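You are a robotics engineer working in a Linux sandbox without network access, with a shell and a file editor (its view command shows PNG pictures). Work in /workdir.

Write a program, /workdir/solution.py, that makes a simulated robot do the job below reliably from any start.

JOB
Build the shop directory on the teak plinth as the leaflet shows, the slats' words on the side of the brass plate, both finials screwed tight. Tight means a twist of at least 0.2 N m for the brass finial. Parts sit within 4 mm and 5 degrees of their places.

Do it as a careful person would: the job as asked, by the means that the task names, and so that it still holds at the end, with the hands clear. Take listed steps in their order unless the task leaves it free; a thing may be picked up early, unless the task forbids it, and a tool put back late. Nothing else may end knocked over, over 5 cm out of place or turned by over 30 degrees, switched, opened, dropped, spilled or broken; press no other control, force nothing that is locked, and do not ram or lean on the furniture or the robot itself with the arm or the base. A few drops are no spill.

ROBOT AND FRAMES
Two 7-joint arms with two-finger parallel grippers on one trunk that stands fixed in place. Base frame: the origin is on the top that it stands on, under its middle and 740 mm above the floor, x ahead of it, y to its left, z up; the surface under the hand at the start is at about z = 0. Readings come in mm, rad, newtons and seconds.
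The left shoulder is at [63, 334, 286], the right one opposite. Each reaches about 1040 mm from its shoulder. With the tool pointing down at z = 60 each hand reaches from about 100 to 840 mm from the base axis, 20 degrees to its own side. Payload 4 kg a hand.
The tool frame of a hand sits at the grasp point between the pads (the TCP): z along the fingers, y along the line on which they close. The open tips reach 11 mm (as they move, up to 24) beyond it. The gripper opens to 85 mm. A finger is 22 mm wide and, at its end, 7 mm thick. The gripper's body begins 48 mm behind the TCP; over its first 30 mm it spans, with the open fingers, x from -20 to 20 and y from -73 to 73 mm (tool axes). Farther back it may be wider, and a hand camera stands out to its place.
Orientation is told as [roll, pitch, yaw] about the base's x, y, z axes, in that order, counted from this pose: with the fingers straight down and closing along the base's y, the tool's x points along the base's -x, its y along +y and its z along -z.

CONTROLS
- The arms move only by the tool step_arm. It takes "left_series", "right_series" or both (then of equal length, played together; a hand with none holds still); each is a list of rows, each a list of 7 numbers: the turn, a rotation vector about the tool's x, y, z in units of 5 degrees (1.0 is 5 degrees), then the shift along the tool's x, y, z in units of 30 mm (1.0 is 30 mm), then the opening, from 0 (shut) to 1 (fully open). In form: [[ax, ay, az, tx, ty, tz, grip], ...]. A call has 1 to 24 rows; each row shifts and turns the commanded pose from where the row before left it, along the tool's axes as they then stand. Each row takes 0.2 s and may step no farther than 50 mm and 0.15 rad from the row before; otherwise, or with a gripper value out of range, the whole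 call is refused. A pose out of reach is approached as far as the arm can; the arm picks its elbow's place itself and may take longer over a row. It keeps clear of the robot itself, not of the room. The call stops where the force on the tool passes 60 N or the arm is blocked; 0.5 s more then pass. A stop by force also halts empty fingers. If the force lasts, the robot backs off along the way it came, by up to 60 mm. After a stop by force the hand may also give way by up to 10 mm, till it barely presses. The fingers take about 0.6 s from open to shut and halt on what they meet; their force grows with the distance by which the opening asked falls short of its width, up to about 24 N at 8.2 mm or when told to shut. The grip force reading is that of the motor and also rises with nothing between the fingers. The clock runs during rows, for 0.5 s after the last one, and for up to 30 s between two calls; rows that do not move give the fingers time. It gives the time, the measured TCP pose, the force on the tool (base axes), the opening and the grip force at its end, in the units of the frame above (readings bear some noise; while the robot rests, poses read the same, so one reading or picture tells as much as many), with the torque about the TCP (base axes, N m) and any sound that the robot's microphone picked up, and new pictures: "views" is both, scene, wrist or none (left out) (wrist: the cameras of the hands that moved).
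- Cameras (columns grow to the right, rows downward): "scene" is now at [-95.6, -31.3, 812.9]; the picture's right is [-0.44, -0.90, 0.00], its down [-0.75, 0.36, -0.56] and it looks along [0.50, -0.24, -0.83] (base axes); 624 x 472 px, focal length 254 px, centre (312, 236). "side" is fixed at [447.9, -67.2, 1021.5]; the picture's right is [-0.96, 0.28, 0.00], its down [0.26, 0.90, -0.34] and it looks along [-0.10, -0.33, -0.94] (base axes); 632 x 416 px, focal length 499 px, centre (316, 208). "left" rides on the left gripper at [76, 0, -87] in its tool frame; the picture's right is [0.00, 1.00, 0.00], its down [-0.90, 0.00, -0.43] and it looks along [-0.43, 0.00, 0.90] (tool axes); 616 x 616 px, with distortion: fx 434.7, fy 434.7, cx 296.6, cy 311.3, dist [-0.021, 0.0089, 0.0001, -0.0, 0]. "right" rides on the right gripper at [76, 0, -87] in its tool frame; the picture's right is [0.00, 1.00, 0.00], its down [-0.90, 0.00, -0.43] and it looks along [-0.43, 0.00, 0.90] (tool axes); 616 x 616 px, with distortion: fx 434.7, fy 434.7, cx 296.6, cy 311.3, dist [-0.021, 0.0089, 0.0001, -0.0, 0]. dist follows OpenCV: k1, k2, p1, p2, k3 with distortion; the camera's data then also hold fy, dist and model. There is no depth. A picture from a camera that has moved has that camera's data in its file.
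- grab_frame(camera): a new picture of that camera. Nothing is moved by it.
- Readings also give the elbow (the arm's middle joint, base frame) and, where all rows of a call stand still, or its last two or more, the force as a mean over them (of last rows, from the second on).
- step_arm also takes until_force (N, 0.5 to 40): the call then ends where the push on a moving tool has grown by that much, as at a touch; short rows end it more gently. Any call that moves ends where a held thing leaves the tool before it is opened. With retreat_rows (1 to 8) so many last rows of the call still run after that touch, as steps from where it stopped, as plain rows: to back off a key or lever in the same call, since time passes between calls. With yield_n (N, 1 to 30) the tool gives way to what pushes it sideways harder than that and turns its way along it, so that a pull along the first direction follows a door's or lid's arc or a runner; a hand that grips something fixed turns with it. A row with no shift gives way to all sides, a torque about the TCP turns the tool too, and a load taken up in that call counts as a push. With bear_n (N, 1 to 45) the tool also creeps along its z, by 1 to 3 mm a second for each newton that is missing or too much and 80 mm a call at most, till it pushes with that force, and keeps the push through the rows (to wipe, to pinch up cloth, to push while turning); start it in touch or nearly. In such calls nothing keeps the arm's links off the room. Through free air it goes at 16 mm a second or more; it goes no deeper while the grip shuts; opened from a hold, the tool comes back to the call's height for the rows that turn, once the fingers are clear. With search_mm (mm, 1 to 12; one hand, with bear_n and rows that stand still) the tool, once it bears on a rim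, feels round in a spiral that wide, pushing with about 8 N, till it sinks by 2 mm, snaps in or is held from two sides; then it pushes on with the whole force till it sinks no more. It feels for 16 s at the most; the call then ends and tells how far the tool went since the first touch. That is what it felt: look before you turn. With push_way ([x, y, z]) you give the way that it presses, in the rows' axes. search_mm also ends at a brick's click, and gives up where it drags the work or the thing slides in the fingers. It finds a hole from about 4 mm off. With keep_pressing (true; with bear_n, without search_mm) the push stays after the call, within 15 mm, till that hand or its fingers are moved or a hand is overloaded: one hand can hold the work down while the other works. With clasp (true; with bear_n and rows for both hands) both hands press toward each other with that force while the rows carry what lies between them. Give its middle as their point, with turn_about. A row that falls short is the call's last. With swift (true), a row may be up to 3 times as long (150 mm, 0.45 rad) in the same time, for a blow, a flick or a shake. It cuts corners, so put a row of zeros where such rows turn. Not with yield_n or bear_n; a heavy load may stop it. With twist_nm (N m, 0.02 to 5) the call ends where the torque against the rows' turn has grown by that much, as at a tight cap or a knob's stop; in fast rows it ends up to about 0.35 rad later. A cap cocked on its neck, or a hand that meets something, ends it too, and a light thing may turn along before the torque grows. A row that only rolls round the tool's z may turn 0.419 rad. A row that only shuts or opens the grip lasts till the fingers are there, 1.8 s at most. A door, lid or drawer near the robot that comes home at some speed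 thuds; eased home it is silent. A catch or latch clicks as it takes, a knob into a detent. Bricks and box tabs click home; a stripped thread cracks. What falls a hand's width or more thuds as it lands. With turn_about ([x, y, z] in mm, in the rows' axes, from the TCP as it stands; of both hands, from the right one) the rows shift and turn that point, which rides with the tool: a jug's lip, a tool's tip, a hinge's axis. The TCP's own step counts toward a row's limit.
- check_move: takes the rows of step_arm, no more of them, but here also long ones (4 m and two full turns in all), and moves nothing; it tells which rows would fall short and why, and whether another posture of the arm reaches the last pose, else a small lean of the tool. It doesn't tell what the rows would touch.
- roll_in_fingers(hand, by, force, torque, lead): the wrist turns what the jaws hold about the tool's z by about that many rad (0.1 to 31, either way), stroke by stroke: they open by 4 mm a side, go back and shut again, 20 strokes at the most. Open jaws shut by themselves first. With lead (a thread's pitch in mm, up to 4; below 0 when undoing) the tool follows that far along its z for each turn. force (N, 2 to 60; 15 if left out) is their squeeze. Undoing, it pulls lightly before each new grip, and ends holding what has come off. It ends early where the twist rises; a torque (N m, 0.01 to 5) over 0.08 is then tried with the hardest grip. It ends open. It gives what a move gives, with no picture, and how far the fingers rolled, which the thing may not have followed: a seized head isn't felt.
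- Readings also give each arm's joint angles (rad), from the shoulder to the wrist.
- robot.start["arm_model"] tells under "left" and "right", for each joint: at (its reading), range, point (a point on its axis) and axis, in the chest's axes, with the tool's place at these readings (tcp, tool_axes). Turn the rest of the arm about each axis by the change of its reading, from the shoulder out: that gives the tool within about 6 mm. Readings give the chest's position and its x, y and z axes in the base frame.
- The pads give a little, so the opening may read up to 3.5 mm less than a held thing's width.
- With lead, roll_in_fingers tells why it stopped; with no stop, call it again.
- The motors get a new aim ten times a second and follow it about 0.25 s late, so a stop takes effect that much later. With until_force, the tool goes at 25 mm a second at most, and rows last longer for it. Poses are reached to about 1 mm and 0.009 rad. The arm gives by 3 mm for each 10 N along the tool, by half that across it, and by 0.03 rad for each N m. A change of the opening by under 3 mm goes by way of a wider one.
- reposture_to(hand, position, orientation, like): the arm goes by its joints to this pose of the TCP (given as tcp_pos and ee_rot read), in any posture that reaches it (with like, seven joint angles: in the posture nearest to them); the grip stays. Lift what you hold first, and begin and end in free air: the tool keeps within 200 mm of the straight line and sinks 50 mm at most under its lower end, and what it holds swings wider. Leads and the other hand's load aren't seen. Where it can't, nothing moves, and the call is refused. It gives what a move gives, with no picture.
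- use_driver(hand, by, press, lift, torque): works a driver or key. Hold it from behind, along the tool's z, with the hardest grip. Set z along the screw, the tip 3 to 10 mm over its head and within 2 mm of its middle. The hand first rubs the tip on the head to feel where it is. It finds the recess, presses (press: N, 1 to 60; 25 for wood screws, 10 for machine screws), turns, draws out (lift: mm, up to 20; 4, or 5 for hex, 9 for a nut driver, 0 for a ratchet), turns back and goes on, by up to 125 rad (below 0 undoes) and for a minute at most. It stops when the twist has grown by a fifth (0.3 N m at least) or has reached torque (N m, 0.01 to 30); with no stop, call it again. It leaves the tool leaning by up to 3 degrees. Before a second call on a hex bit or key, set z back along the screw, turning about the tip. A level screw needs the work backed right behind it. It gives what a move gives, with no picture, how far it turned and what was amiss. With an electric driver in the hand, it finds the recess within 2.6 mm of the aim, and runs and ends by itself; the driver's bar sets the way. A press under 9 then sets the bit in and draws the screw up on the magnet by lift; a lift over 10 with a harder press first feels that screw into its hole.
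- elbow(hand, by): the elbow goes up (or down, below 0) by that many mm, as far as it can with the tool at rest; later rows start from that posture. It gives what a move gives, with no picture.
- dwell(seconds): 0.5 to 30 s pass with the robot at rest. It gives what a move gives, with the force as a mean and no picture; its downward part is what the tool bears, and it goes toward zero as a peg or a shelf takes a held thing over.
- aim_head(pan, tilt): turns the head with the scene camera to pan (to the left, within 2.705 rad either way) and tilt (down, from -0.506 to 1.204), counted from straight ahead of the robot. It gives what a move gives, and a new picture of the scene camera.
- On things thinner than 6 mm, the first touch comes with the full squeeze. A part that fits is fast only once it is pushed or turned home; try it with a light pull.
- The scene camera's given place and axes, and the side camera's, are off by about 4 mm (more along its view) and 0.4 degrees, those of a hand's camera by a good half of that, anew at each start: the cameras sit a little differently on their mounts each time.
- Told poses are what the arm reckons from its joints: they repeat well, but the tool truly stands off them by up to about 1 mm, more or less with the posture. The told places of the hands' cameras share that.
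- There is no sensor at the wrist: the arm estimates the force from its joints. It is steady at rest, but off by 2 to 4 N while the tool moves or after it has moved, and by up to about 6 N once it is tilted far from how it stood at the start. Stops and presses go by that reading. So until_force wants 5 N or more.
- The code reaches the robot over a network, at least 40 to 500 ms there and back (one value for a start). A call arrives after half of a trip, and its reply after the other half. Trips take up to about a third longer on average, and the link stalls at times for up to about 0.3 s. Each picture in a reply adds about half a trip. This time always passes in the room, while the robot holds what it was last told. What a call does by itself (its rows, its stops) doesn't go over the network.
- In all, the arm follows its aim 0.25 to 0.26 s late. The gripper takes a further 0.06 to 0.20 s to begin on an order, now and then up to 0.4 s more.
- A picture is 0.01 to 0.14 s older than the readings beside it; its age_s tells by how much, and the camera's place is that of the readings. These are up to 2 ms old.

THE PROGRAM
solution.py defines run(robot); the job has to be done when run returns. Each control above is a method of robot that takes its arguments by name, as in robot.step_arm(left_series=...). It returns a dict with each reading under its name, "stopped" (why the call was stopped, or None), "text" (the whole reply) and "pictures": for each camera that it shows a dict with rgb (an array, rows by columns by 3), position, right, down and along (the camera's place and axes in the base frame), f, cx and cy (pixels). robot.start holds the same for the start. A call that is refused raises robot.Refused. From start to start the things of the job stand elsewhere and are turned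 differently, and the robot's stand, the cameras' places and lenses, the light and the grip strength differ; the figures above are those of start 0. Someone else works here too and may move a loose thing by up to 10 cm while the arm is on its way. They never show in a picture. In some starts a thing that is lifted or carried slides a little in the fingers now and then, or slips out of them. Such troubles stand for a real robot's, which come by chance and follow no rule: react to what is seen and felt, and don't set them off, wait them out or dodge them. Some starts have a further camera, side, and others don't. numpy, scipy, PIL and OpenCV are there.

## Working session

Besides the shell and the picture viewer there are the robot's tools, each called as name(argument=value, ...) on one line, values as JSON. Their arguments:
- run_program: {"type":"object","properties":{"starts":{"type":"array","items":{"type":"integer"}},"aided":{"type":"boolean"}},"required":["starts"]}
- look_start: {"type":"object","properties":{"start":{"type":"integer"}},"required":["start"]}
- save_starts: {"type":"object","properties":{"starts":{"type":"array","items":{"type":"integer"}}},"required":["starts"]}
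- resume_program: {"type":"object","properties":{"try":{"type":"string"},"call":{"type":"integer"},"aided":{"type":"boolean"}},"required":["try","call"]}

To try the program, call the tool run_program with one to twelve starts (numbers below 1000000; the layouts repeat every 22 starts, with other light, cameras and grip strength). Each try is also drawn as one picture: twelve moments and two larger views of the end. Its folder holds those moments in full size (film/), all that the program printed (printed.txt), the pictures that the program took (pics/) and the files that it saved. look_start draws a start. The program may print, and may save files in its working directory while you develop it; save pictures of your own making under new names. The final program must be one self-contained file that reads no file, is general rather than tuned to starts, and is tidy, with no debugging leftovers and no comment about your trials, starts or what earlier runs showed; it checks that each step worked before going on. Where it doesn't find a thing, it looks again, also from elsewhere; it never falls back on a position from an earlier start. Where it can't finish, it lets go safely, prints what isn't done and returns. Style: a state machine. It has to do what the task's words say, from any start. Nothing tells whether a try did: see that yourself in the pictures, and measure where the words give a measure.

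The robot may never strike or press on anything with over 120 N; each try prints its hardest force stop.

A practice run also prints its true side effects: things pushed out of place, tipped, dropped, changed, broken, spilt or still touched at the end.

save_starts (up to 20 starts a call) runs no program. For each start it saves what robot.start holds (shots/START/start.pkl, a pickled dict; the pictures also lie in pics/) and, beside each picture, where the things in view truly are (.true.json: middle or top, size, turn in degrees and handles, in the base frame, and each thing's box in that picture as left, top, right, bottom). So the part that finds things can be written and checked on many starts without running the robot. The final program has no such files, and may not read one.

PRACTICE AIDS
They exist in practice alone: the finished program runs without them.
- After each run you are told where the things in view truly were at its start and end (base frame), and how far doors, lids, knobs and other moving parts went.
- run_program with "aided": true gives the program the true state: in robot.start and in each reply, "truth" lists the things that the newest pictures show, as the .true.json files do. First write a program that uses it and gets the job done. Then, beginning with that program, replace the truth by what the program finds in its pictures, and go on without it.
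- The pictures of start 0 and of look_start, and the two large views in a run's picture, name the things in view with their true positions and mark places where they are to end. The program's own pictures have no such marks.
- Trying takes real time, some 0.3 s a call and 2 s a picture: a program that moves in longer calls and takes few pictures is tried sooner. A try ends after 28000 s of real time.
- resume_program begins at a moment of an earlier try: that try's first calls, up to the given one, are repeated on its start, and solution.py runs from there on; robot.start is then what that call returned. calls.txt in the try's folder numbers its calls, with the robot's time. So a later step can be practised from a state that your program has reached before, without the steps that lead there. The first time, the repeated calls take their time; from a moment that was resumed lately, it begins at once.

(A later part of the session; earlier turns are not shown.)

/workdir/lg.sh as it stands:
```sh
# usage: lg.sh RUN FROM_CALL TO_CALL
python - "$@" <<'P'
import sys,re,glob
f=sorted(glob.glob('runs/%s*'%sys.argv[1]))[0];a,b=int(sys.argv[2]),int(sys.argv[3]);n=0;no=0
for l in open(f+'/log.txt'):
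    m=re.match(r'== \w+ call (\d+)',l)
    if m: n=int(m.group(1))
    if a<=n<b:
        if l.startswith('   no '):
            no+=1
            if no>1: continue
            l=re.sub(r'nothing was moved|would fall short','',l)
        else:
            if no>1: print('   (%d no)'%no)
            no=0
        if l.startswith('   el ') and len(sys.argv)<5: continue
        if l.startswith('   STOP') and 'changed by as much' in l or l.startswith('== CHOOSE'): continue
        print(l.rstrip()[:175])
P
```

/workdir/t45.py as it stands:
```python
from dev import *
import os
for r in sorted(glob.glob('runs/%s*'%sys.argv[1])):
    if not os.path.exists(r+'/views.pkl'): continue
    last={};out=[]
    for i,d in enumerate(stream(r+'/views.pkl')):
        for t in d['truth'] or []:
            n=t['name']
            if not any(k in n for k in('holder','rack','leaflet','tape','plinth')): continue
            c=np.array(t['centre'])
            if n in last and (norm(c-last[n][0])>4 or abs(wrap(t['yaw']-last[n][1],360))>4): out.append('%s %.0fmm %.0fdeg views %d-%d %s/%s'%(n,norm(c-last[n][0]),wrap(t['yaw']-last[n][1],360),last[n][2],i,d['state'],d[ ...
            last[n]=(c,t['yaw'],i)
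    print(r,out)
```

run_program(starts=[234,239,221,224,238,220,222,225,226,229,231,235], aided=true)

```text
start 234: the program ran to its end; ended at 1748 s after 848 calls; force stops 0; side effects: none; picture: runs/028_start234/film.png
truly, at the start (base frame, mm): teak plinth middle [36.0, -528.0, 20.0], turned -79.0 degrees; top rail middle [-160.0, -716.0, 7.0], turned -93.0 degrees; grooved post middle [167.0, -806.0, 112.0], turned -96.0 degrees; grooved post middle [158.0, -885.0, 112.0], turned -96.0 degrees; name slat middle [-9.0, -175.0, 21.0], turned -94.0 degrees; name slat middle [-93.0, -169.0, 21.0], turned -94.0 degrees; name slat middle [116.0, -183.0, 21.0], turned -94.0 degrees; name slat middle [32.0, -178.0, 21.0], turned -94.0 degrees; name slat middle [-51.0, -172.0, 21.0], turned -94.0 degrees; name slat middle [74.0, -180.0, 21.0], turned -94.0 degrees; brass finial middle [15.0, -769.0, 12.0], turned -127.0 degrees; brass finial middle [37.0, -833.0, 12.0], turned -111.0 degrees; directory leaflet middle [326.0, -498.0, 133.0], turned -106.0 degrees; reflective tape roll middle [410.0, -20.0, 13.0], turned -90.0 degrees; slat holder middle [11.0, -176.0, 9.0], turned -94.0 degrees
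truly, at the end (base frame, mm): teak plinth middle [36.0, -528.0, 20.0], turned -79.0 degrees; top rail middle [37.0, -528.0, 203.0], turned -79.0 degrees; grooved post middle [21.0, -450.0, 115.0], turned -80.0 degrees; grooved post middle [51.0, -606.0, 115.0], turned 100.0 degrees; name slat middle [36.0, -528.0, 52.0], turned -79.0 degrees; name slat middle [36.0, -528.0, 78.0], turned -79.0 degrees; name slat middle [36.0, -528.0, 104.0], turned -79.0 degrees; name slat middle [36.0, -528.0, 130.0], turned -79.0 degrees; name slat middle [36.0, -528.0, 156.0], turned -79.0 degrees; name slat middle [36.0, -527.0, 182.0], turned -79.0 degrees; brass finial middle [51.0, -608.0, 222.0], turned -46.0 degrees; brass finial middle [21.0, -447.0, 222.0], turned -42.0 degrees; directory leaflet middle [326.0, -498.0, 133.0], turned -106.0 degrees
503 Trouble: the red slat slipped out of the fingers.
721 Trouble: the right arm did not get where it should (it fell short).
848 The directory is built.

start 239: the program ran to its end; ended at 1814 s after 948 calls; force stops 0; side effects: none; picture: runs/028_start239/film.png
truly, at the start (base frame, mm): teak plinth middle [165.0, -545.0, 20.0], turned -78.0 degrees; top rail middle [-10.0, -757.0, 7.0], turned -86.0 degrees; grooved post middle [223.0, -850.0, 112.0], turned -118.0 degrees; grooved post middle [185.0, -920.0, 112.0], turned -118.0 degrees; name slat middle [26.0, -151.0, 21.0], turned -102.0 degrees; name slat middle [-56.0, -134.0, 21.0], turned -102.0 degrees; name slat middle [149.0, -177.0, 21.0], turned -102.0 degrees; name slat middle [67.0, -160.0, 21.0], turned -102.0 degrees; name slat middle [-15.0, -143.0, 21.0], turned -102.0 degrees; name slat middle [108.0, -168.0,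 21.0], turned -102.0 degrees; brass finial middle [131.0, -739.0, 12.0], turned -81.0 degrees; brass finial middle [69.0, -876.0, 12.0], turned -85.0 degrees; directory leaflet middle [432.0, -449.0, 133.0], turned -96.0 degrees; reflective tape roll middle [510.0, -20.0, 13.0], turned -90.0 degrees; post holder middle [204.0, -885.0, 16.0], turned -118.0 degrees
truly, at the end (base frame, mm): teak plinth middle [165.0, -546.0, 20.0], turned -78.0 degrees; top rail middle [166.0, -545.0, 203.0], turned -78.0 degrees; grooved post middle [150.0, -468.0, 115.0], turned -79.0 degrees; grooved post middle [182.0, -623.0, 115.0], turned 101.0 degrees; name slat middle [165.0, -545.0, 52.0], turned -78.0 degrees; name slat middle [166.0, -546.0, 78.0], turned -78.0 degrees; name slat middle [166.0, -546.0, 104.0], turned -78.0 degrees; name slat middle [165.0, -545.0, 130.0], turned -78.0 degrees; name slat middle [166.0, -545.0, 156.0], turned -78.0 degrees; name slat middle [166.0, -545.0, 182.0], turned -78.0 degrees; brass finial middle [149.0, -465.0, 222.0], turned 24.0 degrees; brass finial middle [182.0, -626.0, 222.0], turned 20.0 degrees; directory leaflet middle [432.0, -449.0, 133.0], turned -96.0 degrees
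453 Trouble: the red slat slipped out of the fingers.
497 Trouble: the red slat slipped out of the fingers.
716 Trouble: the top rail is no longer where it was.
948 The directory is built.

start 221: the program ran to its end; ended at 1854 s after 827 calls; force stops 0; side effects: none; picture: runs/028_start221/film.png
truly, at the start (base frame, mm): teak plinth middle [134.0, -537.0, 20.0], turned -80.0 degrees; top rail middle [3.0, -676.0, 7.0], turned -86.0 degrees; grooved post middle [232.0, -792.0, 112.0], turned -63.0 degrees; grooved post middle [268.0, -864.0, 112.0], turned -63.0 degrees; name slat middle [36.0, -180.0, 21.0], turned -104.0 degrees; name slat middle [-46.0, -160.0, 21.0], turned -104.0 degrees; name slat middle [158.0, -210.0, 21.0], turned -104.0 degrees; name slat middle [77.0, -190.0, 21.0], turned -104.0 degrees; name slat middle [-5.0, -170.0, 21.0], turned -104.0 degrees; name slat middle [117.0, -200.0, 21.0], turned -104.0 degrees; brass finial middle [115.0, -727.0, 12.0], turned -124.0 degrees; brass finial middle [93.0, -818.0, 12.0], turned -101.0 degrees; directory leaflet middle [378.0, -506.0, 133.0], turned -84.0 degrees; reflective tape roll middle [510.0, -20.0, 13.0], turned -90.0 degrees
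truly, at the end (base frame, mm): teak plinth middle [134.0, -538.0, 20.0], turned -80.0 degrees; top rail middle [135.0, -537.0, 203.0], turned -80.0 degrees; grooved post middle [121.0, -460.0, 115.0], turned -81.0 degrees; grooved post middle [148.0, -615.0, 115.0], turned 99.0 degrees; name slat middle [134.0, -537.0, 52.0], turned -80.0 degrees; name slat middle [134.0, -538.0, 78.0], turned -80.0 degrees; name slat middle [135.0, -538.0, 104.0], turned -80.0 degrees; name slat middle [135.0, -538.0, 130.0], turned -80.0 degrees; name slat middle [135.0, -537.0, 156.0], turned -80.0 degrees; name slat middle [135.0, -537.0, 182.0], turned -80.0 degrees; brass finial middle [148.0, -618.0, 222.0], turned -14.0 degrees; brass finial middle [121.0, -457.0, 222.0], turned 13.0 degrees; directory leaflet middle [378.0, -506.0, 133.0], turned -84.0 degrees; post holder middle [250.0, -828.0, 16.0], turned -63.0 degrees
700 Trouble: the first finial did not screw on (None).
827 The directory is built.

start 224: the program ran to its end; ended at 1794 s after 1172 calls; force stops 0; side effects: none; picture: runs/028_start224/film.png
truly, at the start (base frame, mm): teak plinth middle [370.0, -356.0, 20.0], turned -28.0 degrees; top rail middle [325.0, -618.0, 7.0], turned -42.0 degrees; grooved post middle [602.0, -539.0, 112.0], turned -27.0 degrees; grooved post middle [673.0, -576.0, 112.0], turned -27.0 degrees; name slat middle [154.0, -131.0, 21.0], turned -81.0 degrees; name slat middle [71.0, -145.0, 21.0], turned -81.0 degrees; name slat middle [278.0, -110.0, 21.0], turned -81.0 degrees; name slat middle [196.0, -124.0, 21.0], turned -81.0 degrees; name slat middle [113.0, -138.0, 21.0], turned -81.0 degrees; name slat middle [237.0, -117.0, 21.0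], turned -81.0 degrees; brass finial middle [505.0, -500.0, 12.0], turned -54.0 degrees; brass finial middle [470.0, -543.0, 12.0], turned -17.0 degrees; directory leaflet middle [628.0, -174.0, 133.0], turned -47.0 degrees; post holder middle [637.0, -557.0, 16.0], turned -27.0 degrees
truly, at the end (base frame, mm): teak plinth middle [370.0, -356.0, 20.0], turned -28.0 degrees; top rail middle [370.0, -356.0, 203.0], turned -28.0 degrees; grooved post middle [301.0, -319.0, 115.0], turned -29.0 degrees; grooved post middle [440.0, -393.0, 115.0], turned 151.0 degrees; name slat middle [370.0, -355.0, 52.0], turned -28.0 degrees; name slat middle [370.0, -356.0, 78.0], turned -28.0 degrees; name slat middle [370.0, -356.0, 104.0], turned -28.0 degrees; name slat middle [370.0, -356.0, 130.0], turned -28.0 degrees; name slat middle [370.0, -355.0, 156.0], turned -28.0 degrees; name slat middle [370.0, -355.0, 182.0], turned -28.0 degrees; brass finial middle [298.0, -317.0, 222.0], turned 68.0 degrees; brass finial middle [443.0, -394.0, 222.0], turned 67.0 degrees
342 Trouble: the white slat slipped out of the fingers.
778 Trouble: the left arm did not get where it should (stopped in row 16 (left hand): the arm was blocked (upper arm on something outside); the commanded pose is now the measured one).
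961 Trouble: the top rail slipped out of the fingers.
1172 The directory is built.

start 238: the program ran to its end; ended at 1733 s after 737 calls; force stops 0; side effects: none; picture: runs/028_start238/film.png
truly, at the start (base frame, mm): teak plinth middle [290.0, -339.0, 20.0], turned -46.0 degrees; top rail middle [418.0, -577.0, 7.0], turned -60.0 degrees; grooved post middle [467.0, -436.0, 112.0], turned -31.0 degrees; grooved post middle [536.0, -477.0, 112.0], turned -31.0 degrees; name slat middle [131.0, -142.0, 21.0], turned -35.0 degrees; name slat middle [83.0, -211.0, 21.0], turned -35.0 degrees; name slat middle [203.0, -38.0, 21.0], turned -35.0 degrees; name slat middle [155.0, -107.0, 21.0], turned -35.0 degrees; name slat middle [107.0, -177.0, 21.0], turned -35.0 degrees; name slat middle [179.0, -73.0, 21.0], turned -35.0 degrees; brass finial middle [281.0, -554.0, 12.0], turned -40.0 degrees; brass finial middle [594.0, -577.0, 12.0], turned -22.0 degrees; post holder middle [502.0, -457.0, 16.0], turned -31.0 degrees; directory leaflet middle [571.0, -248.0, 133.0], turned -41.0 degrees
truly, at the end (base frame, mm): teak plinth middle [290.0, -339.0, 20.0], turned -46.0 degrees; top rail middle [291.0, -338.0, 203.0], turned -46.0 degrees; grooved post middle [236.0, -282.0, 115.0], turned -46.0 degrees; grooved post middle [346.0, -396.0, 115.0], turned 133.0 degrees; name slat middle [290.0, -339.0, 52.0], turned -46.0 degrees; name slat middle [291.0, -339.0, 78.0], turned -46.0 degrees; name slat middle [291.0, -339.0, 104.0], turned -46.0 degrees; name slat middle [291.0, -339.0, 130.0], turned -46.0 degrees; name slat middle [291.0, -339.0, 156.0], turned -46.0 degrees; name slat middle [291.0, -339.0, 182.0],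 turned -46.0 degrees; brass finial middle [234.0, -280.0, 222.0], turned 118.0 degrees; brass finial middle [348.0, -398.0, 222.0], turned 86.0 degrees; post holder middle [501.0, -457.0, 16.0], turned -31.0 degrees
737 The directory is built.

start 220: the program ran to its end; ended at 1437 s after 655 calls; force stops 0; side effects: none; picture: runs/028_start220/film.png
truly, at the start (base frame, mm): teak plinth middle [333.0, -377.0, 20.0], turned -39.0 degrees; top rail middle [400.0, -630.0, 7.0], turned -25.0 degrees; grooved post middle [605.0, -411.0, 112.0], turned -43.0 degrees; grooved post middle [663.0, -465.0, 112.0], turned -43.0 degrees; name slat middle [112.0, -148.0, 21.0], turned -43.0 degrees; name slat middle [55.0, -210.0, 21.0], turned -43.0 degrees; name slat middle [198.0, -56.0, 21.0], turned -43.0 degrees; name slat middle [140.0, -117.0, 21.0], turned -43.0 degrees; name slat middle [83.0, -179.0, 21.0], turned -43.0 degrees; name slat middle [169.0, -87.0, 21.0], turned -43.0 degrees; brass finial middle [483.0, -588.0, 12.0], turned -13.0 degrees; brass finial middle [638.0, -593.0, 12.0], turned -47.0 degrees; post holder middle [634.0, -438.0, 16.0], turned -43.0 degrees; directory leaflet middle [648.0, -187.0, 133.0], turned -43.0 degrees
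truly, at the end (base frame, mm): teak plinth middle [333.0, -377.0, 20.0], turned -39.0 degrees; top rail middle [333.0, -376.0, 203.0], turned -39.0 degrees; grooved post middle [273.0, -327.0, 115.0], turned -39.0 degrees; grooved post middle [395.0, -427.0, 115.0], turned 140.0 degrees; name slat middle [333.0, -377.0, 52.0], turned -39.0 degrees; name slat middle [334.0, -377.0, 78.0], turned -39.0 degrees; name slat middle [334.0, -377.0, 104.0], turned -39.0 degrees; name slat middle [334.0, -377.0, 130.0], turned -39.0 degrees; name slat middle [334.0, -377.0, 156.0], turned -39.0 degrees; name slat middle [334.0, -377.0, 182.0], turned -39.0 degrees; brass finial middle [270.0, -325.0, 222.0], turned 118.0 degrees; brass finial middle [397.0, -429.0, 222.0], turned 25.0 degrees
655 The directory is built.

start 222: the program ran to its end; ended at 1286 s after 645 calls; force stops 0; side effects: none; picture: runs/028_start222/film.png
truly, at the start (base frame, mm): teak plinth middle [321.0, -377.0, 20.0], turned -26.0 degrees; top rail middle [458.0, -694.0, 7.0], turned -28.0 degrees; grooved post middle [643.0, -520.0, 112.0], turned -45.0 degrees; grooved post middle [700.0, -577.0, 112.0], turned -45.0 degrees; name slat middle [135.0, -92.0, 21.0], turned -50.0 degrees; name slat middle [71.0, -146.0, 21.0], turned -50.0 degrees; name slat middle [232.0, -10.0, 21.0], turned -50.0 degrees; name slat middle [167.0, -65.0, 21.0], turned -50.0 degrees; name slat middle [103.0, -119.0, 21.0], turned -50.0 degrees; name slat middle [200.0, -37.0, 21.0], turned -50.0 degrees; brass finial middle [503.0, -531.0, 12.0], turned -78.0 degrees; brass finial middle [541.0, -463.0, 12.0], turned -19.0 degrees; post holder middle [672.0, -549.0, 16.0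], turned -45.0 degrees; directory leaflet middle [595.0, -248.0, 133.0], turned -44.0 degrees
truly, at the end (base frame, mm): teak plinth middle [321.0, -377.0, 20.0], turned -26.0 degrees; top rail middle [321.0, -376.0, 203.0], turned -25.0 degrees; grooved post middle [250.0, -342.0, 115.0], turned -26.0 degrees; grooved post middle [393.0, -410.0, 115.0], turned 153.0 degrees; name slat middle [321.0, -376.0, 52.0], turned -25.0 degrees; name slat middle [321.0, -376.0, 78.0], turned -26.0 degrees; name slat middle [321.0, -376.0, 104.0], turned -25.0 degrees; name slat middle [321.0, -376.0, 130.0], turned -25.0 degrees; name slat middle [321.0, -376.0, 156.0], turned -25.0 degrees; name slat middle [321.0, -376.0, 182.0], turned -25.0 degrees; brass finial middle [395.0, -412.0, 222.0], turned 8.0 degrees; brass finial middle [247.0, -341.0, 222.0], turned 66.0 degrees
645 The directory is built.

start 225: the program ran to its end; ended at 1554 s after 737 calls; force stops 0; side effects: none; picture: runs/028_start225/film.png
truly, at the start (base frame, mm): teak plinth middle [381.0, -387.0, 20.0], turned -60.0 degrees; top rail middle [415.0, -685.0, 7.0], turned -61.0 degrees; grooved post middle [659.0, -467.0, 112.0], turned -44.0 degrees; grooved post middle [716.0, -523.0, 112.0], turned -44.0 degrees; name slat middle [86.0, -116.0, 21.0], turned -39.0 degrees; name slat middle [33.0, -182.0, 21.0], turned -39.0 degrees; name slat middle [165.0, -18.0, 21.0], turned -39.0 degrees; name slat middle [113.0, -84.0, 21.0], turned -39.0 degrees; name slat middle [60.0, -149.0, 21.0], turned -39.0 degrees; name slat middle [139.0, -51.0, 21.0], turned -39.0 degrees; brass finial middle [537.0, -533.0, 12.0], turned -42.0 degrees; brass finial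 middle [504.0, -587.0, 12.0], turned -24.0 degrees; directory leaflet middle [530.0, -165.0, 133.0], turned -47.0 degrees; post holder middle [687.0, -495.0, 16.0], turned -44.0 degrees
truly, at the end (base frame, mm): teak plinth middle [381.0, -387.0, 20.0], turned -60.0 degrees; top rail middle [382.0, -386.0, 203.0], turned -60.0 degrees; grooved post middle [342.0, -318.0, 115.0], turned -60.0 degrees; grooved post middle [421.0, -455.0, 115.0], turned 119.0 degrees; name slat middle [382.0, -387.0, 52.0], turned -60.0 degrees; name slat middle [382.0, -387.0, 78.0], turned -60.0 degrees; name slat middle [382.0, -386.0, 104.0], turned -60.0 degrees; name slat middle [382.0, -387.0, 130.0], turned -60.0 degrees; name slat middle [382.0, -386.0, 156.0], turned -60.0 degrees; name slat middle [382.0, -386.0, 182.0], turned -60.0 degrees; brass finial middle [341.0, -315.0, 222.0], turned -170.0 degrees; brass finial middle [423.0, -458.0, 222.0], turned 76.0 degrees
543 Trouble: the first finial is no longer where it was.
737 The directory is built.

start 226: the program ran to its end; ended at 1445 s after 739 calls; force stops 0; side effects: none; picture: runs/028_start226/film.png
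truly, at the start (base frame, mm): teak plinth middle [290.0, -365.0, 20.0], turned -57.0 degrees; top rail middle [472.0, -637.0, 7.0], turned -48.0 degrees; grooved post middle [495.0, -435.0, 112.0], turned -29.0 degrees; grooved post middle [565.0, -474.0, 112.0], turned -29.0 degrees; name slat middle [123.0, -131.0, 21.0], turned -54.0 degrees; name slat middle [56.0, -181.0, 21.0], turned -54.0 degrees; name slat middle [225.0, -56.0, 21.0], turned -54.0 degrees; name slat middle [157.0, -106.0, 21.0], turned -54.0 degrees; name slat middle [90.0, -156.0, 21.0], turned -54.0 degrees; name slat middle [191.0, -81.0, 21.0], turned -54.0 degrees; brass finial middle [445.0, -539.0, 12.0], turned -47.0 degrees; brass finial middle [332.0, -602.0, 12.0], turned -21.0 degrees; post holder middle [530.0, -454.0, 16.0], turned -29.0 degrees; directory leaflet middle [529.0, -192.0, 133.0], turned -42.0 degrees
truly, at the end (base frame, mm): teak plinth middle [290.0, -365.0, 20.0], turned -57.0 degrees; top rail middle [290.0, -364.0, 203.0], turned -57.0 degrees; grooved post middle [247.0, -299.0, 115.0], turned -57.0 degrees; grooved post middle [333.0, -431.0, 115.0], turned 122.0 degrees; name slat middle [290.0, -365.0, 52.0], turned -57.0 degrees; name slat middle [290.0, -365.0, 78.0], turned -57.0 degrees; name slat middle [290.0, -365.0, 104.0], turned -57.0 degrees; name slat middle [290.0, -365.0, 130.0], turned -57.0 degrees; name slat middle [290.0, -365.0, 156.0], turned -57.0 degrees; name slat middle [290.0, -365.0, 182.0], turned -57.0 degrees; brass finial middle [335.0, -434.0, 222.0], turned 38.0 degrees; brass finial middle [245.0, -296.0, 222.0], turned 100.0 degrees; post holder middle [530.0, -454.0, 16.0], turned -29.0 degrees
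739 The directory is built.

start 229: the program ran to its end; ended at 1853 s after 885 calls; force stops 0; side effects: none; picture: runs/028_start229/film.png
truly, at the start (base frame, mm): teak plinth middle [315.0, -363.0, 20.0], turned -16.0 degrees; top rail middle [509.0, -632.0, 7.0], turned -32.0 degrees; grooved post middle [604.0, -456.0, 112.0], turned -73.0 degrees; grooved post middle [628.0, -532.0, 112.0], turned -73.0 degrees; name slat middle [163.0, -67.0, 21.0], turned -39.0 degrees; name slat middle [110.0, -132.0, 21.0], turned -39.0 degrees; name slat middle [243.0, 30.0, 21.0], turned -39.0 degrees; name slat middle [190.0, -35.0, 21.0], turned -39.0 degrees; name slat middle [137.0, -100.0, 21.0], turned -39.0 degrees; name slat middle [217.0, -2.0, 21.0], turned -39.0 degrees; brass finial middle [363.0, -567.0, 12.0], turned -39.0 degrees; brass finial middle [600.0, -616.0, 12.0], turned -38.0 degrees; directory leaflet middle [498.0, -162.0, 133.0], turned -40.0 degrees; post holder middle [616.0, -494.0, 16.0], turned -73.0 degrees
truly, at the end (base frame, mm): teak plinth middle [315.0, -363.0, 20.0], turned -16.0 degrees; top rail middle [315.0, -363.0, 203.0], turned -15.0 degrees; grooved post middle [240.0, -341.0, 115.0], turned -17.0 degrees; grooved post middle [391.0, -385.0, 115.0], turned 163.0 degrees; name slat middle [315.0, -363.0, 52.0], turned -16.0 degrees; name slat middle [316.0, -363.0, 78.0], turned -16.0 degrees; name slat middle [315.0, -363.0, 104.0], turned -16.0 degrees; name slat middle [315.0, -363.0, 130.0], turned -16.0 degrees; name slat middle [315.0, -363.0, 156.0], turned -16.0 degrees; name slat middle [315.0, -362.0, 182.0], turned -16.0 degrees; brass finial middle [394.0, -385.0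, 222.0], turned 92.0 degrees; brass finial middle [237.0, -340.0, 222.0], turned 45.0 degrees
422 Trouble: the red slat slipped out of the fingers.
457 Trouble: the red slat slipped out of the fingers.
595 Trouble: the black slat slipped out of the fingers.
885 The directory is built.

start 231: the program ran to its end; ended at 1385 s after 678 calls; force stops 0; side effects: none; picture: runs/028_start231/film.png
truly, at the start (base frame, mm): teak plinth middle [371.0, -333.0, 20.0], turned -56.0 degrees; top rail middle [306.0, -565.0, 7.0], turned -35.0 degrees; grooved post middle [616.0, -479.0, 112.0], turned -39.0 degrees; grooved post middle [678.0, -529.0, 112.0], turned -39.0 degrees; name slat middle [189.0, -176.0, 21.0], turned -52.0 degrees; name slat middle [123.0, -228.0, 21.0], turned -52.0 degrees; name slat middle [289.0, -99.0, 21.0], turned -52.0 degrees; name slat middle [223.0, -150.0, 21.0], turned -52.0 degrees; name slat middle [156.0, -202.0, 21.0], turned -52.0 degrees; name slat middle [256.0, -125.0, 21.0], turned -52.0 degrees; brass finial middle [515.0, -541.0, 12.0], turned -47.0 degrees; brass finial middle [543.0, -588.0, 12.0], turned -74.0 degrees; directory leaflet middle [554.0, -148.0, 133.0], turned -47.0 degrees; post holder middle [647.0, -504.0, 16.0], turned -39.0 degrees
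truly, at the end (base frame, mm): teak plinth middle [371.0, -333.0, 20.0], turned -56.0 degrees; top rail middle [372.0, -332.0, 203.0], turned -56.0 degrees; grooved post middle [328.0, -267.0, 115.0], turned -57.0 degrees; grooved post middle [415.0, -399.0, 115.0], turned 122.0 degrees; name slat middle [372.0, -333.0, 52.0], turned -56.0 degrees; name slat middle [372.0, -333.0, 78.0], turned -56.0 degrees; name slat middle [372.0, -333.0, 104.0], turned -56.0 degrees; name slat middle [372.0, -333.0, 130.0], turned -56.0 degrees; name slat middle [372.0, -333.0, 156.0], turned -56.0 degrees; name slat middle [372.0, -333.0, 182.0], turned -56.0 degrees; brass finial middle [327.0, -265.0, 222.0], turned 71.0 degrees; brass finial middle [417.0, -401.0, 222.0], turned 8.0 degrees
678 The directory is built.

start 235: the program ran to its end; ended at 1327 s after 648 calls; force stops 0; side effects: none; picture: runs/028_start235/film.png
truly, at the start (base frame, mm): teak plinth middle [327.0, -298.0, 20.0], turned -24.0 degrees; top rail middle [421.0, -631.0, 7.0], turned -74.0 degrees; grooved post middle [624.0, -524.0, 112.0], turned -79.0 degrees; grooved post middle [639.0, -602.0, 112.0], turned -79.0 degrees; name slat middle [111.0, -95.0, 21.0], turned -46.0 degrees; name slat middle [51.0, -154.0, 21.0], turned -46.0 degrees; name slat middle [201.0, -7.0, 21.0], turned -46.0 degrees; name slat middle [141.0, -66.0, 21.0], turned -46.0 degrees; name slat middle [81.0, -125.0, 21.0], turned -46.0 degrees; name slat middle [171.0, -37.0, 21.0], turned -46.0 degrees; brass finial middle [318.0, -492.0, 12.0], turned -15.0 degrees; brass finial middle [487.0, -506.0, 12.0], turned -54.0 degrees; post holder middle [632.0, -563.0, 16.0],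 turned -79.0 degrees; directory leaflet middle [621.0, -201.0, 133.0], turned -48.0 degrees
truly, at the end (base frame, mm): teak plinth middle [327.0, -298.0, 20.0], turned -24.0 degrees; top rail middle [327.0, -297.0, 203.0], turned -24.0 degrees; grooved post middle [255.0, -266.0, 115.0], turned -24.0 degrees; grooved post middle [400.0, -330.0, 115.0], turned 155.0 degrees; name slat middle [327.0, -298.0, 52.0], turned -24.0 degrees; name slat middle [328.0, -298.0, 78.0], turned -24.0 degrees; name slat middle [328.0, -298.0, 104.0], turned -24.0 degrees; name slat middle [327.0, -298.0, 130.0], turned -24.0 degrees; name slat middle [328.0, -298.0, 156.0], turned -24.0 degrees; name slat middle [328.0, -298.0, 182.0], turned -24.0 degrees; brass finial middle [402.0, -331.0, 222.0], turned 100.0 degrees; brass finial middle [253.0, -265.0, 222.0], turned 74.0 degrees
648 The directory is built.
```

```bash
cd /workdir; python t45.py '028*' 2>&1 | tail -20; sh lg.sh 028_start224 735 800 x | cut -c1-200 | tail -70
```

```text
runs/028_start220 []
runs/028_start221 []
runs/028_start222 []
runs/028_start224 ['slat holder 16mm -3deg views 36-37 LOCATE/yellow slat']
runs/028_start225 []
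runs/028_start226 []
runs/028_start229 ['directory leaflet 6mm 1deg views 82-83 FIT/red slat', 'directory leaflet 6mm 2deg views 88-89 FIND_PLINTH/black slat']
runs/028_start231 []
runs/028_start234 []
runs/028_start235 []
runs/028_start238 []
runs/028_start239 []
== LOCATE call 774 t=895 cpu=33 white slat
   TEXT 775 left hand out of reach, approached as far as the arm can: row 1
   el 775 elbo left tcp [ 428. -248.  107.] roll13 elbow [277.  21. 473.] swivel 7 [  56.   64.   -6.   37. -174.  -80.  165.]
   hop 775 left False [160.4 218.8 470. ] lean0
   TEXT 778 the left upper arm leant on something, up to 27 N
   el 778 step left tcp [317. -19. 280.] roll7 elbow [263. 285. 652.] swivel 32 [  15.   30.  -62.   88. -153.  -78.  149.]
   STOP 778 stopped in row 16 (left hand): the arm was blocked (upper arm on something outside); the c
## 778 Trouble: the left arm did not get where it should (stopped in row 16 (left hand): the arm was blocked (upper arm on something outside); the commanded pose is now the me
== RECOVER call 778 t=901 cpu=33 white slat
   TEXT 779 the left upper arm leant on something, up to 6 N
   el 779 step left tcp [317. -19. 281.] roll7 elbow [263. 285. 652.] swivel 32 [  15.   30.  -62.   88. -153.  -78.  149.]
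   TEXT 780 the left upper arm leant on something, up to 6 N
   el 780 step right tcp [ 366. -639.  380.] roll-0 elbow [ 132. -429.  688.] swivel -5 [-52.  17.  -9.  73.   3.  90.  -2.]
== TAKE_STOCK call 780 t=903 cpu=33 white slat
  SURVEY
   TEXT 781 the left upper arm leant on something, up to 6 N
   el 781 step left tcp [319. -20. 280.] roll7 elbow [264. 284. 651.] swivel 33 [  15.   31.  -62.   87. -153.  -78.  149.]
   TEXT 782 left hand out of reach, approached as far as the arm can: row 1
   el 782 elbo left tcp [318. -20. 280.] roll7 elbow [197. 257. 677.] swivel 15 [  31.   22.  -33.   88. -167.  -74.  162.]
   el 783 repo left tcp [317. -19. 280.] roll7 elbow [167. 241. 683.] swivel 7 [  42.   19.  -16.   89. -174.  -73.  169.]
   el 784 repo left tcp [ 483. -130.  532.] roll25 elbow [ 94. 299. 704.] swivel 2 [  49.    6.  -11.   94. -116.  -28.  113.]
   el 785 repo left tcp [ 250. -195.  627.] roll-12 elbow [ 33. 378. 703.] swivel -2 [ 55.  -7.  -6. 100. -62.  17.  60.]
   el 786 repo left tcp [207.  26. 450.] roll0 elbow [ -4. 465. 679.] swivel -1 [ 63. -21.  -0. 106.  -1.  61.   3.]
   hop 786 left True [207.7  25.6 450. ] lean34
   view 71 call 787 left [207.4  25.9 450.1] lean34 roll0
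   el 788 repo left tcp [160. 219. 470.] roll-0 elbow [-35. 445. 679.] swivel -1 [ 48. -21.   0.  92.   0. 108.   2.]
   hop 788 left True [160.4 218.8 470. ] lean0
   el 789 step right tcp [ 366. -639.  380.] roll-0 elbow [ 132. -429.  688.] swivel -5 [-52.  17.  -9.  73.   3.  90.  -2.]
   el 791 step right tcp [233. -40. 449.] roll0 elbow [-129. -336.  662.] swivel 36 [  0. -26. -27. 105. -31.  70.  35.]
   TEXT 792 right hand out of reach, approached as far as the arm can: row 1
   el 792 elbo right tcp [233. -40. 449.] roll0 elbow [ -68. -419.  677.] swivel 14 [ 33. -21. -13. 106. -14.  62.  16.]
   el 795 step right tcp [ 378. -208.  450.] roll-0 elbow [ -82. -374.  679.] swivel 4 [ 15. -21.  -3. 106.  -4.  60.   5.]
   el 798 step right tcp [ 390. -429.  449.] roll0 elbow [ -88. -332.  680.] swivel -8 [ -1. -21.   9. 106.   7.  60.  -7.]
   el 801 step right tcp [ 257. -614.  450.] roll0 elbow [ -92. -280.  675.] swivel -20 [-20. -23.  19. 106.  17.  63. -18.]
   TEXT 802 right hand out of reach, approached as far as the arm can: row 1
   el 802 elbo right tcp [ 257. -614.  450.] roll0 elbow [ -62. -246.  680.] swivel -11 [-37. -21.  11. 106.   9.  61.  -9.]
   el 805 step right tcp [  32. -673.  450.] roll0 elbow [ -35. -197.  673.] swivel -23 [-56. -23.  20. 106.  20.  63. -22.]
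   TEXT 806 right hand out of reach, approached as far as the arm can: row 1
   el 806 elbo right tcp [  32. -673.  450.] roll-0 elbow [  15. -187.  679.] swivel -12 [-75. -21.  11. 106.  10.  61. -11.]
   view 72 call 807 right [  32.5 -673.2  450. ] lean34 roll-0
   view 73 call 807 right [  32.5 -673.2  450. ] lean34 roll-0
   view 74 call 807 right [  32.5 -673.2  450. ] lean34 roll-0
   view 75 call 807 right [  32.5 -673.2  450. ] lean34 roll-0
   view 76 call 807 right [  32.5 -673.2  450. ] lean34 roll-0
   el 809 step right tcp [ 366. -639.  379.] roll-0 elbow [ 136. -424.  689.] swivel -3 [-48.  17.  -5.  73.   2.  90.  -1.]
  stock plinth [ 370.6 -355.7   19.5] y-27.9 t0.0 +z
  stock slat rack [ 189.  -120.1    8.5] y6.3 t0.0 +z
  stock post holder [ 647.2 -561.    16. ] y-26.9 t0.0 +z
  stock first post [ 300.8 -318.8  102.4] y-27.9 t0.0 +z
  stock second post [ 440.4 -392.7  102.4] y152.1 t0.0 +z
  stock blue slat [ 370.6 -355.7   52. ] y-27.9 t0.0 +z
  stock yellow slat [ 370.6 -355.7   78. ] y-27.9 t0.0 +z
  stock green slat [ 370.6 -355.7  104. ] y-27.9 t0.0 +z
  stock white slat [ 395. -215.   13.] y-45.0 t0.0 +z
  stock red slat [ 127.2 -127.4   21. ] y-83.6 t0.0 +z
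  stock black slat [ 251.5 -107.2   21. ] y-84.4 t0.0 +z
  stock top rail [ 325. -618.    7.] y138.3 t0.0 +z
  stock first finial [ 505.  -499.1   12. ] y7.4 t0.0 +z
  stock second finial [ 470.2 -542.5   12. ] y17.1 t0.0 +z
```

```bash
cd /workdir && grep -h "lift slide\|   plate" runs/028_*/log.txt | paste - - - - | head -30; ls runs/028_start224 runs/028_start224/film
```

```text
   plate -1 0.00	   plate 1 1.00	   lift slide [0. 0. 0.]	   lift slide [0.  0.  0.5]
   plate -1 0.00	   plate 1 1.00	   lift slide [-0.1  0.   0.5]	   lift slide [0.  0.  1.5]
   plate -1 0.06	   plate 1 1.00	   lift slide [0. 0. 2.]	   lift slide [0. 0. 0.]
   plate -1 0.00	   plate 1 1.00	   lift slide [0.  0.  0.5]	   lift slide [0.  0.  0.5]
   plate -1 0.00	   plate 1 1.00	   lift slide [0.  0.  0.5]	   lift slide [0. 0. 0.]
   plate -1 0.01	   plate 1 1.00	   lift slide [0.  0.  0.5]	   lift slide [0. 0. 0.]
   plate -1 0.00	   plate 1 1.00	   lift slide [ 0.   0.  -0.5]	   lift slide [0. 0. 0.]
   plate -1 0.00	   plate 1 1.00	   lift slide [0.  0.  0.5]	   lift slide [0. 0. 0.]
   plate -1 0.00	   plate 1 1.00	   lift slide [-0.1  0.   0.5]	   lift slide [0.  0.  0.5]
   plate -1 0.00	   plate 1 1.00	   lift slide [0. 0. 1.]	   lift slide [0. 0. 1.]
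   plate -1 0.00	   plate 1 1.00	   lift slide [0. 0. 1.]	   lift slide [0.  0.  0.5]
   plate -1 0.00	   plate 1 1.00	   lift slide [0.  0.  0.5]	   lift slide [0.  0.  0.5]
runs/028_start224:
calls.txt
film
film.png
log.txt
pics
printed.txt
snaps.pkl
solution.py
views.pkl

runs/028_start224/film:
00_0s.png
01_53s.png
02_106s.png
03_178s.png
04_276s.png
05_432s.png
06_598s.png
07_777s.png
08_959s.png
09_1185s.png
10_1463s.png
11_1794s.png
```

```bash
cd /workdir && sh lg.sh 028_start224 300 776 | cut -c1-190 | grep -v "^   push\|^   view" | head -120
```

```text
== REGRASP call 301 t=494 cpu=16 white slat
  pick right white slat grasp [33.8  0.  22.4] lean20
   TEXT 310 right hand out of reach, approached as far as the arm can: row 1
  picked 317 5.9
  put right [275.  55.  13.] y-135.0 t0.0 +z lean20
== LOCATE call 322 t=525 cpu=17 white slat
  fit white slat [275.6  56.2  13. ] y-134.9 t0.0 +z m0.99 from [275.  55.  13.] y-135.0 t0.0 +z TRUE d[ 0.6 -0.8  0. ] y-135 t0
   read white slat True [275.6  56.2  13. ] y-134.9 t0.0 +z
== PLAN call 331 t=540 cpu=17 white slat
== FIT call 333 t=542 cpu=17 white slat
  pick right white slat grasp [-36.   0.  23.] lean0
   STOP 342 stopped in row 8 (right hand): the held thing left the tool; the commanded pose is now the
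## 342 Trouble: the white slat slipped out of the fingers.
== RECOVER call 342 t=554 cpu=17 white slat
== FIND_PLINTH call 344 t=556 cpu=17 white slat
  fit plinth [ 370.6 -355.7   19.5] y-27.9 t0.0 +z m0.79 from [ 370.  -356.2   19.5] y-27.8 t0.0 +z TRUE d[ 0.6  0.3 -0.5] y-28 t0
== LOCATE call 360 t=582 cpu=18 white slat
   TEXT 366 right hand out of reach, approached as far as the arm can: row 1
  fit white slat [281.4  51.    3. ] y46.1 t0.0 -y m0.98 from [275.8  56.   15. ] y-134.4 t0.1 +z TRUE d[0.4 0.  0. ] y-134 t90
   TEXT 382 right hand out of reach, approached as far as the arm can: row 1
  fit white slat [281.8  51.3   3. ] y45.9 t0.0 -y m0.98 from [281.4  51.    3. ] y46.1 t0.0 -y TRUE d[0.8 0.3 0. ] y-134 t90
   read white slat True [281.8  51.3   3. ] y-134.1 t0.0 -y
== PLAN call 384 t=618 cpu=20 white slat
== REGRASP call 385 t=619 cpu=20 white slat
   no 388 left hand : row 2, 3, 4, 5 (row 2: the arm would meet the other arm; short by 134.0 mm and 0.367 rad; another posture of the arm reaches the last pose)
   (120 no)
  pick right white slat grasp [ -0.  -21.3   0. ] lean0
   TEXT 623 right hand out of reach, approached as far as the arm can: row 1
  picked 630 25.9
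  put right [365.   55.    3.2] y-135.0 t0.0 -y lean0
== LOCATE call 635 t=672 cpu=24 white slat
   TEXT 646 right hand out of reach, approached as far as the arm can: row 1
  fit white slat [364.4  55.5   3. ] y-135.2 t0.0 -y m0.98 from [365.  55.   3.] y-135.0 t0.0 -y TRUE d[ 0.4 -0.5  0. ] y-135 t90
   read white slat True [364.4  55.5   3. ] y-135.2 t0.0 -y
== PLAN call 648 t=691 cpu=25 white slat
== REGRASP call 649 t=692 cpu=25 white slat
   no 652 left hand : row 3, 4, 5 (row 3: the arm would meet the other arm; short by 9.0 mm and 0.035 rad; another posture of the arm reaches the last pose)
  pick right white slat grasp [-33.6 -22.9  -0. ] lean20
  picked 663 25.9
   hop 673 left True [255.1 -40.8 179.8] lean45
   no 681 left hand : row 3, 4, 5, 6 (row 3: joint 5, 7 at its end (1 is at the shoulder); short by 40.0 mm and 0.332 rad; another posture of the arm reaches the la
   (16 no)
== LOCATE call 699 t=756 cpu=26 white slat
   hop 701 left True [160.4 218.8 470. ] lean0
  fit white slat [ 473.5 -131.6    7.8] y133.4 t20.2 -y m0.91 from [ 281.7 -103.4   35.6] y50.9 t45.4 +z TRUE d[155.5 -16.6 -13.2] y22 t86
  fit white slat [ 318.7 -116.6    3. ] y22.8 t0.0 -y m0.98 from [ 473.5 -131.6    7.8] y133.4 t20.2 -y TRUE d[  0.7  -1.6 -18. ] y22 t86
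   TEXT 725 right hand out of reach, approached as far as the arm can: row 1
  fit white slat [ 318.3 -114.7   21.6] y22.0 t14.3 -y m0.98 from [ 318.7 -116.6    3. ] y22.8 t0.0 -y TRUE d[0.3 0.3 0.6] y22 t86
   read white slat True [ 318.3 -114.7   21.6] y22.0 t14.3 -y
== PLAN call 727 t=809 cpu=31 white slat
== REGRASP call 728 t=812 cpu=31 white slat
  pick right white slat grasp [-45.2 -13.1  -0. ] lean4
   TEXT 735 right hand out of reach, approached as far as the arm can: row 1
  picked 742 25.9
   no 748 right hand : row 19, 20, 21, 22, 23 (row 19: the arm would meet the robot's body; short by 7.0 mm and 0.052 rad; another posture of the arm reaches the la
   TEXT 751 right hand out of reach, approached as far as the arm can: row 1
   hop 755 left True [ 203.6 -180.1  161. ] lean45
  put left [ 395. -215.   13.] y-45.0 t0.0 +z lean0
   hop 765 left False [ 427.9 -247.9   55.8] lean0
   TEXT 768 the right upper arm leant on something, up to 9 N
   TEXT 771 left hand out of reach, approached as far as the arm can: row 1
== LOCATE call 774 t=895 cpu=33 white slat
   TEXT 775 left hand out of reach, approached as far as the arm can: row 1
   hop 775 left False [160.4 218.8 470. ] lean0
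   TEXT 778 the left upper arm leant on something, up to 27 N
   STOP 778 stopped in row 16 (left hand): the arm was blocked (upper arm on something outside); the c
## 778 Trouble: the left arm did not get where it should (stopped in row 16 (left hand): the arm was blocked (upper arm on something outside); the commanded pose is now the me
```

```bash
cd /workdir && sh lg.sh 028_start224 649 699 x | cut -c1-190 | tail -32;  sh lg.sh 028_start224 728 774 x | cut -c1-190 | tail -36
```

```text
== REGRASP call 649 t=692 cpu=25 white slat
   no 652 left hand : row 3, 4, 5 (row 3: the arm would meet the other arm; short by 9.0 mm and 0.035 rad; another posture of the arm reaches the last pose)
  pick right white slat grasp [-33.6 -22.9  -0. ] lean20
   el 655 step right tcp [357.  63. 132.] roll-102 elbow [ 198. -127.  628.] swivel 0 [  57.   36.    1.   91.    6.   54. -104.]
   el 657 step right tcp [373.  64.  83.] roll-9 elbow [ 231. -170.  636.] swivel -8 [ 44.  34. -12. 114.  39.  16. -44.]
   view 64 call 658 right [372.7  64.5  82.6] lean20 roll-9
   el 659 step right tcp [373.  64.  83.] roll-9 elbow [ 231. -171.  636.] swivel -8 [ 44.  34. -12. 114.  39.  16. -44.]
   el 660 step right tcp [381.  71.  54.] roll-9 elbow [ 239. -144.  618.] swivel -6 [ 47.  38.  -8. 113.  40.  12. -46.]
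   el 661 step right tcp [388.  78.  26.] roll-9 elbow [ 245. -118.  599.] swivel -3 [ 50.  42.  -4. 112.  41.   8. -47.]
   push 661 [388.3  78.   26. ] short 0.2 F [-0.1  0.7 -0.5]
   el 662 step right tcp [388.  78.  26.] roll-9 elbow [ 245. -118.  599.] swivel -3 [ 50.  42.  -4. 112.  41.   8. -47.]
   el 663 step right tcp [388.  78.  66.] roll-9 elbow [ 248. -157.  620.] swivel -9 [ 44.  38. -13. 111.  42.  16. -47.]
  picked 663 25.9
   el 666 step right tcp [ 432. -175.  353.] roll-56 elbow [ 160. -280.  692.] swivel -5 [ 30.  16. -11.  84.  23.  88. -58.]
   el 668 step right tcp [ 260. -182.  182.] roll-118 elbow [ 261. -268.  650.] swivel 0 [  19.   30.    2.  108.  -16.   81. -108.]
   el 670 step right tcp [ 269. -138.  117.] roll-129 elbow [ 320. -267.  611.] swivel 0 [  15.   39.    2.  112.  -29.   70. -108.]
   el 671 step left tcp [160. 219. 470.] roll0 elbow [-35. 444. 680.] swivel -1 [ 48. -21.   0.  92.   0. 109.   2.]
   el 672 repo left tcp [350. 142. 350.] roll-89 elbow [ 63. 336. 707.] swivel -0 [ 63.  -1.  -5. 113.  43.  74.  76.]
   el 673 repo left tcp [255. -40. 179.] roll129 elbow [ 70. 188. 682.] swivel 2 [ 88.  20.  -3. 135.  87.  41. 147.]
   hop 673 left True [255.1 -40.8 179.8] lean45
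   el 674 step left tcp [293. -58. 138.] roll122 elbow [ 92. 132. 656.] swivel 1 [ 83.  28.  -1. 134. 103.  38. 135.]
   el 675 step left tcp [293. -58. 138.] roll121 elbow [ 92. 132. 656.] swivel 1 [ 83.  28.  -1. 134. 103.  38. 135.]
   el 676 step right tcp [ 269. -139.  117.] roll-130 elbow [ 320. -266.  611.] swivel 0 [  15.   39.    2.  111.  -29.   70. -108.]
   el 677 step right tcp [ 308. -157.  160.] roll-126 elbow [ 310. -284.  621.] swivel 1 [  12.   37.    2.  103.  -25.   80. -111.]
   el 678 step left tcp [293. -58. 138.] roll122 elbow [ 92. 132. 656.] swivel 1 [ 83.  28.  -1. 134. 103.  38. 135.]
   el 680 step right tcp [ 366. -639.  380.] roll-0 elbow [ 149. -411.  689.] swivel 2 [-40.  17.   8.  74.  -2.  90.   2.]
   no 681 left hand : row 3, 4, 5, 6 (row 3: joint 5, 7 at its end (1 is at the shoulder); short by 40.0 mm and 0.332 rad; another posture of the arm reaches the la
   (16 no)
   el 697 step left tcp [295. -61.  62.] roll123 elbow [117.  48. 593.] swivel 4 [ 80.  43.  -3. 135. 122.  47. 111.]
   push 697 [295.4 -60.7  62. ] short 42.0 F [-0.6  0.4 -3.5]
   el 698 step left tcp [295. -61.  62.] roll123 elbow [117.  48. 593.] swivel 4 [ 80.  43.  -4. 135. 122.  47. 111.]
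   el 699 step left tcp [257. -42. 105.] roll130 elbow [ 81.  94. 634.] swivel 4 [ 86.  34.  -5. 139. 109.  45. 118.]
   el 739 step right tcp [ 282. -133.   75.] roll163 elbow [ 209. -252.  672.] swivel -5 [ 30.  24.  -9. 133.  -2.  22. 164.]
   el 740 step right tcp [ 281. -130.   45.] roll162 elbow [ 247. -241.  652.] swivel -8 [ 27.  30. -14. 134.  11.  16. 151.]
   push 740 [ 281.  -130.4   45.1] short 0.2 F [ 2.2  0.  -0.2]
   el 741 step right tcp [ 281. -130.   45.] roll162 elbow [ 247. -241.  652.] swivel -8 [ 27.  30. -14. 134.  11.  16. 151.]
   el 742 step right tcp [ 281. -131.   85.] roll162 elbow [ 213. -273.  674.] swivel -9 [ 23.  23. -19. 132.   9.  25. 153.]
  picked 742 25.9
   el 745 step right tcp [ 437. -175.  337.] roll96 elbow [  90. -332.  706.] swivel -2 [  7.   4. -15.  98.  -0.  64.  97.]
   el 747 step right tcp [ 373. -511.  192.] roll-7 elbow [ 188. -318.  687.] swivel 5 [  8.  17.  17. 119.  32.  51. -25.]
   no 748 right hand : row 19, 20, 21, 22, 23 (row 19: the arm would meet the robot's body; short by 7.0 mm and 0.052 rad; another posture of the arm reaches the la
   el 750 step right tcp [ 174. -296.  127.] roll-115 elbow [ 289. -365.  637.] swivel 18 [ -7.  33.  36. 139. -30.  65. -76.]
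   TEXT 751 right hand out of reach, approached as far as the arm can: row 1
   el 751 elbo right tcp [ 174. -296.  127.] roll-115 elbow [ 248. -421.  651.] swivel 5 [-24.  30.  13. 138. -24.  59. -89.]
   el 752 step left tcp [160. 219. 470.] roll0 elbow [-36. 443. 680.] swivel -2 [ 47. -21.   0.  92.   0. 109.   3.]
   el 753 repo left tcp [ 147. -122.  344.] roll48 elbow [ 70. 323. 706.] swivel 0 [ 58.   2.  -7. 109. -30.  44. -31.]
   el 754 repo left tcp [ 203. -180.  181.] roll136 elbow [ 86. 165. 672.] swivel 2 [ 83.  23.  -2. 127. -58. -22. -66.]
   el 755 step left tcp [ 204. -180.  161.] roll136 elbow [ 96. 145. 662.] swivel 3 [ 81.  27.  -5. 127. -52. -26. -72.]
   hop 755 left True [ 203.6 -180.1  161. ] lean45
   el 756 step left tcp [ 226. -217.  119.] roll133 elbow [125.  93. 627.] swivel 6 [ 76.  36.  -8. 122. -45. -29. -77.]
   el 757 step left tcp [ 225. -216.  118.] roll134 elbow [125.  92. 627.] swivel 5 [ 76.  36.  -8. 122. -45. -29. -77.]
   el 758 step right tcp [ 174. -295.  126.] roll-115 elbow [ 248. -421.  651.] swivel 5 [-24.  30.  13. 139. -24.  59. -89.]
   el 759 step right tcp [ 196. -332.  170.] roll-112 elbow [ 216. -410.  668.] swivel 6 [-25.  24.  16. 130. -19.  72. -93.]
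   el 760 step left tcp [ 226. -216.  118.] roll133 elbow [125.  92. 627.] swivel 6 [ 76.  36.  -8. 122. -45. -29. -77.]
   el 761 repo right tcp [ 196. -332.  170.] roll-112 elbow [ 195. -437.  670.] swivel -1 [ -37.   24.    1.  129.  -16.   70. -100.]
   el 763 step right tcp [ 366. -639.  380.] roll-0 elbow [ 132. -429.  688.] swivel -5 [-52.  17.  -9.  73.   3.  90.  -2.]
  put left [ 395. -215.   13.] y-45.0 t0.0 +z lean0
   el 765 step left tcp [ 225. -216.  449.] roll133 elbow [ 84. 282. 703.] swivel 3 [  69.    8.  -14.   89. -153.  -44.   39.]
   hop 765 left False [ 427.9 -247.9   55.8] lean0
   TEXT 768 the right upper arm leant on something, up to 9 N
   el 768 step left tcp [ 382. -248.   90.] roll22 elbow [342.  66. 453.] swivel 46 [  44.   67.  -49.   48. -138.  -78.  140.]
   el 770 step left tcp [ 428. -247.   56.] roll13 elbow [349.  54. 418.] swivel 47 [  45.   72.  -48.   41. -133.  -79.  151.]
   TEXT 771 left hand out of reach, approached as far as the arm can: row 1
   el 771 elbo left tcp [ 428. -248.   56.] roll13 elbow [347.  53. 419.] swivel 46 [  45.   72.  -48.   40. -134.  -79.  151.]
   el 772 step left tcp [ 429. -249.   47.] roll13 elbow [349.  52. 414.] swivel 46 [  45.   73.  -48.   41. -134.  -78.  150.]
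   push 772 [ 428.8 -249.    47.2] short 12.4 F [0.8 0.8 0.1]
   el 773 step left tcp [ 428. -248.   47.] roll13 elbow [348.  50. 412.] swivel 46 [  45.   73.  -48.   40. -134.  -79.  151.]
   el 774 step left tcp [ 428. -248.  107.] roll13 elbow [338.  52. 436.] swivel 47 [  46.   70.  -49.   36. -134.  -86.  152.]
```

```bash
cd /workdir && grep -c "leant on" runs/028_*/log.txt; grep -h "TEXT" runs/028_*/log.txt | sed 's/TEXT [0-9]* //; s/[0-9]\+/N/g' | sort | uniq -c | sort -rn | head -20; grep -n "leant on" runs/028_*/log.txt | grep -v start224 | head -20
```

```text
runs/028_start220/log.txt:0
runs/028_start221/log.txt:0
runs/028_start222/log.txt:0
runs/028_start224/log.txt:5
runs/028_start225/log.txt:0
runs/028_start226/log.txt:0
runs/028_start229/log.txt:0
runs/028_start231/log.txt:0
runs/028_start234/log.txt:0
runs/028_start235/log.txt:0
runs/028_start238/log.txt:0
runs/028_start239/log.txt:0
    362    right hand out of reach, approached as far as the arm can: row N
    272    strokes: N
    272    fingers rolled: N.N
     24    stopped: the twist at the wrist rose to the torque asked for
      4    the left upper arm leant on something, up to N N
      3    left hand out of reach, approached as far as the arm can: row N
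      2    heard: thud
      1    the right upper arm leant on something, up to N N
      1    right hand out of reach, approached as far as the arm can: row N (row N: the arm would meet the robot's body; short by N.N mm and N.N rad)
```

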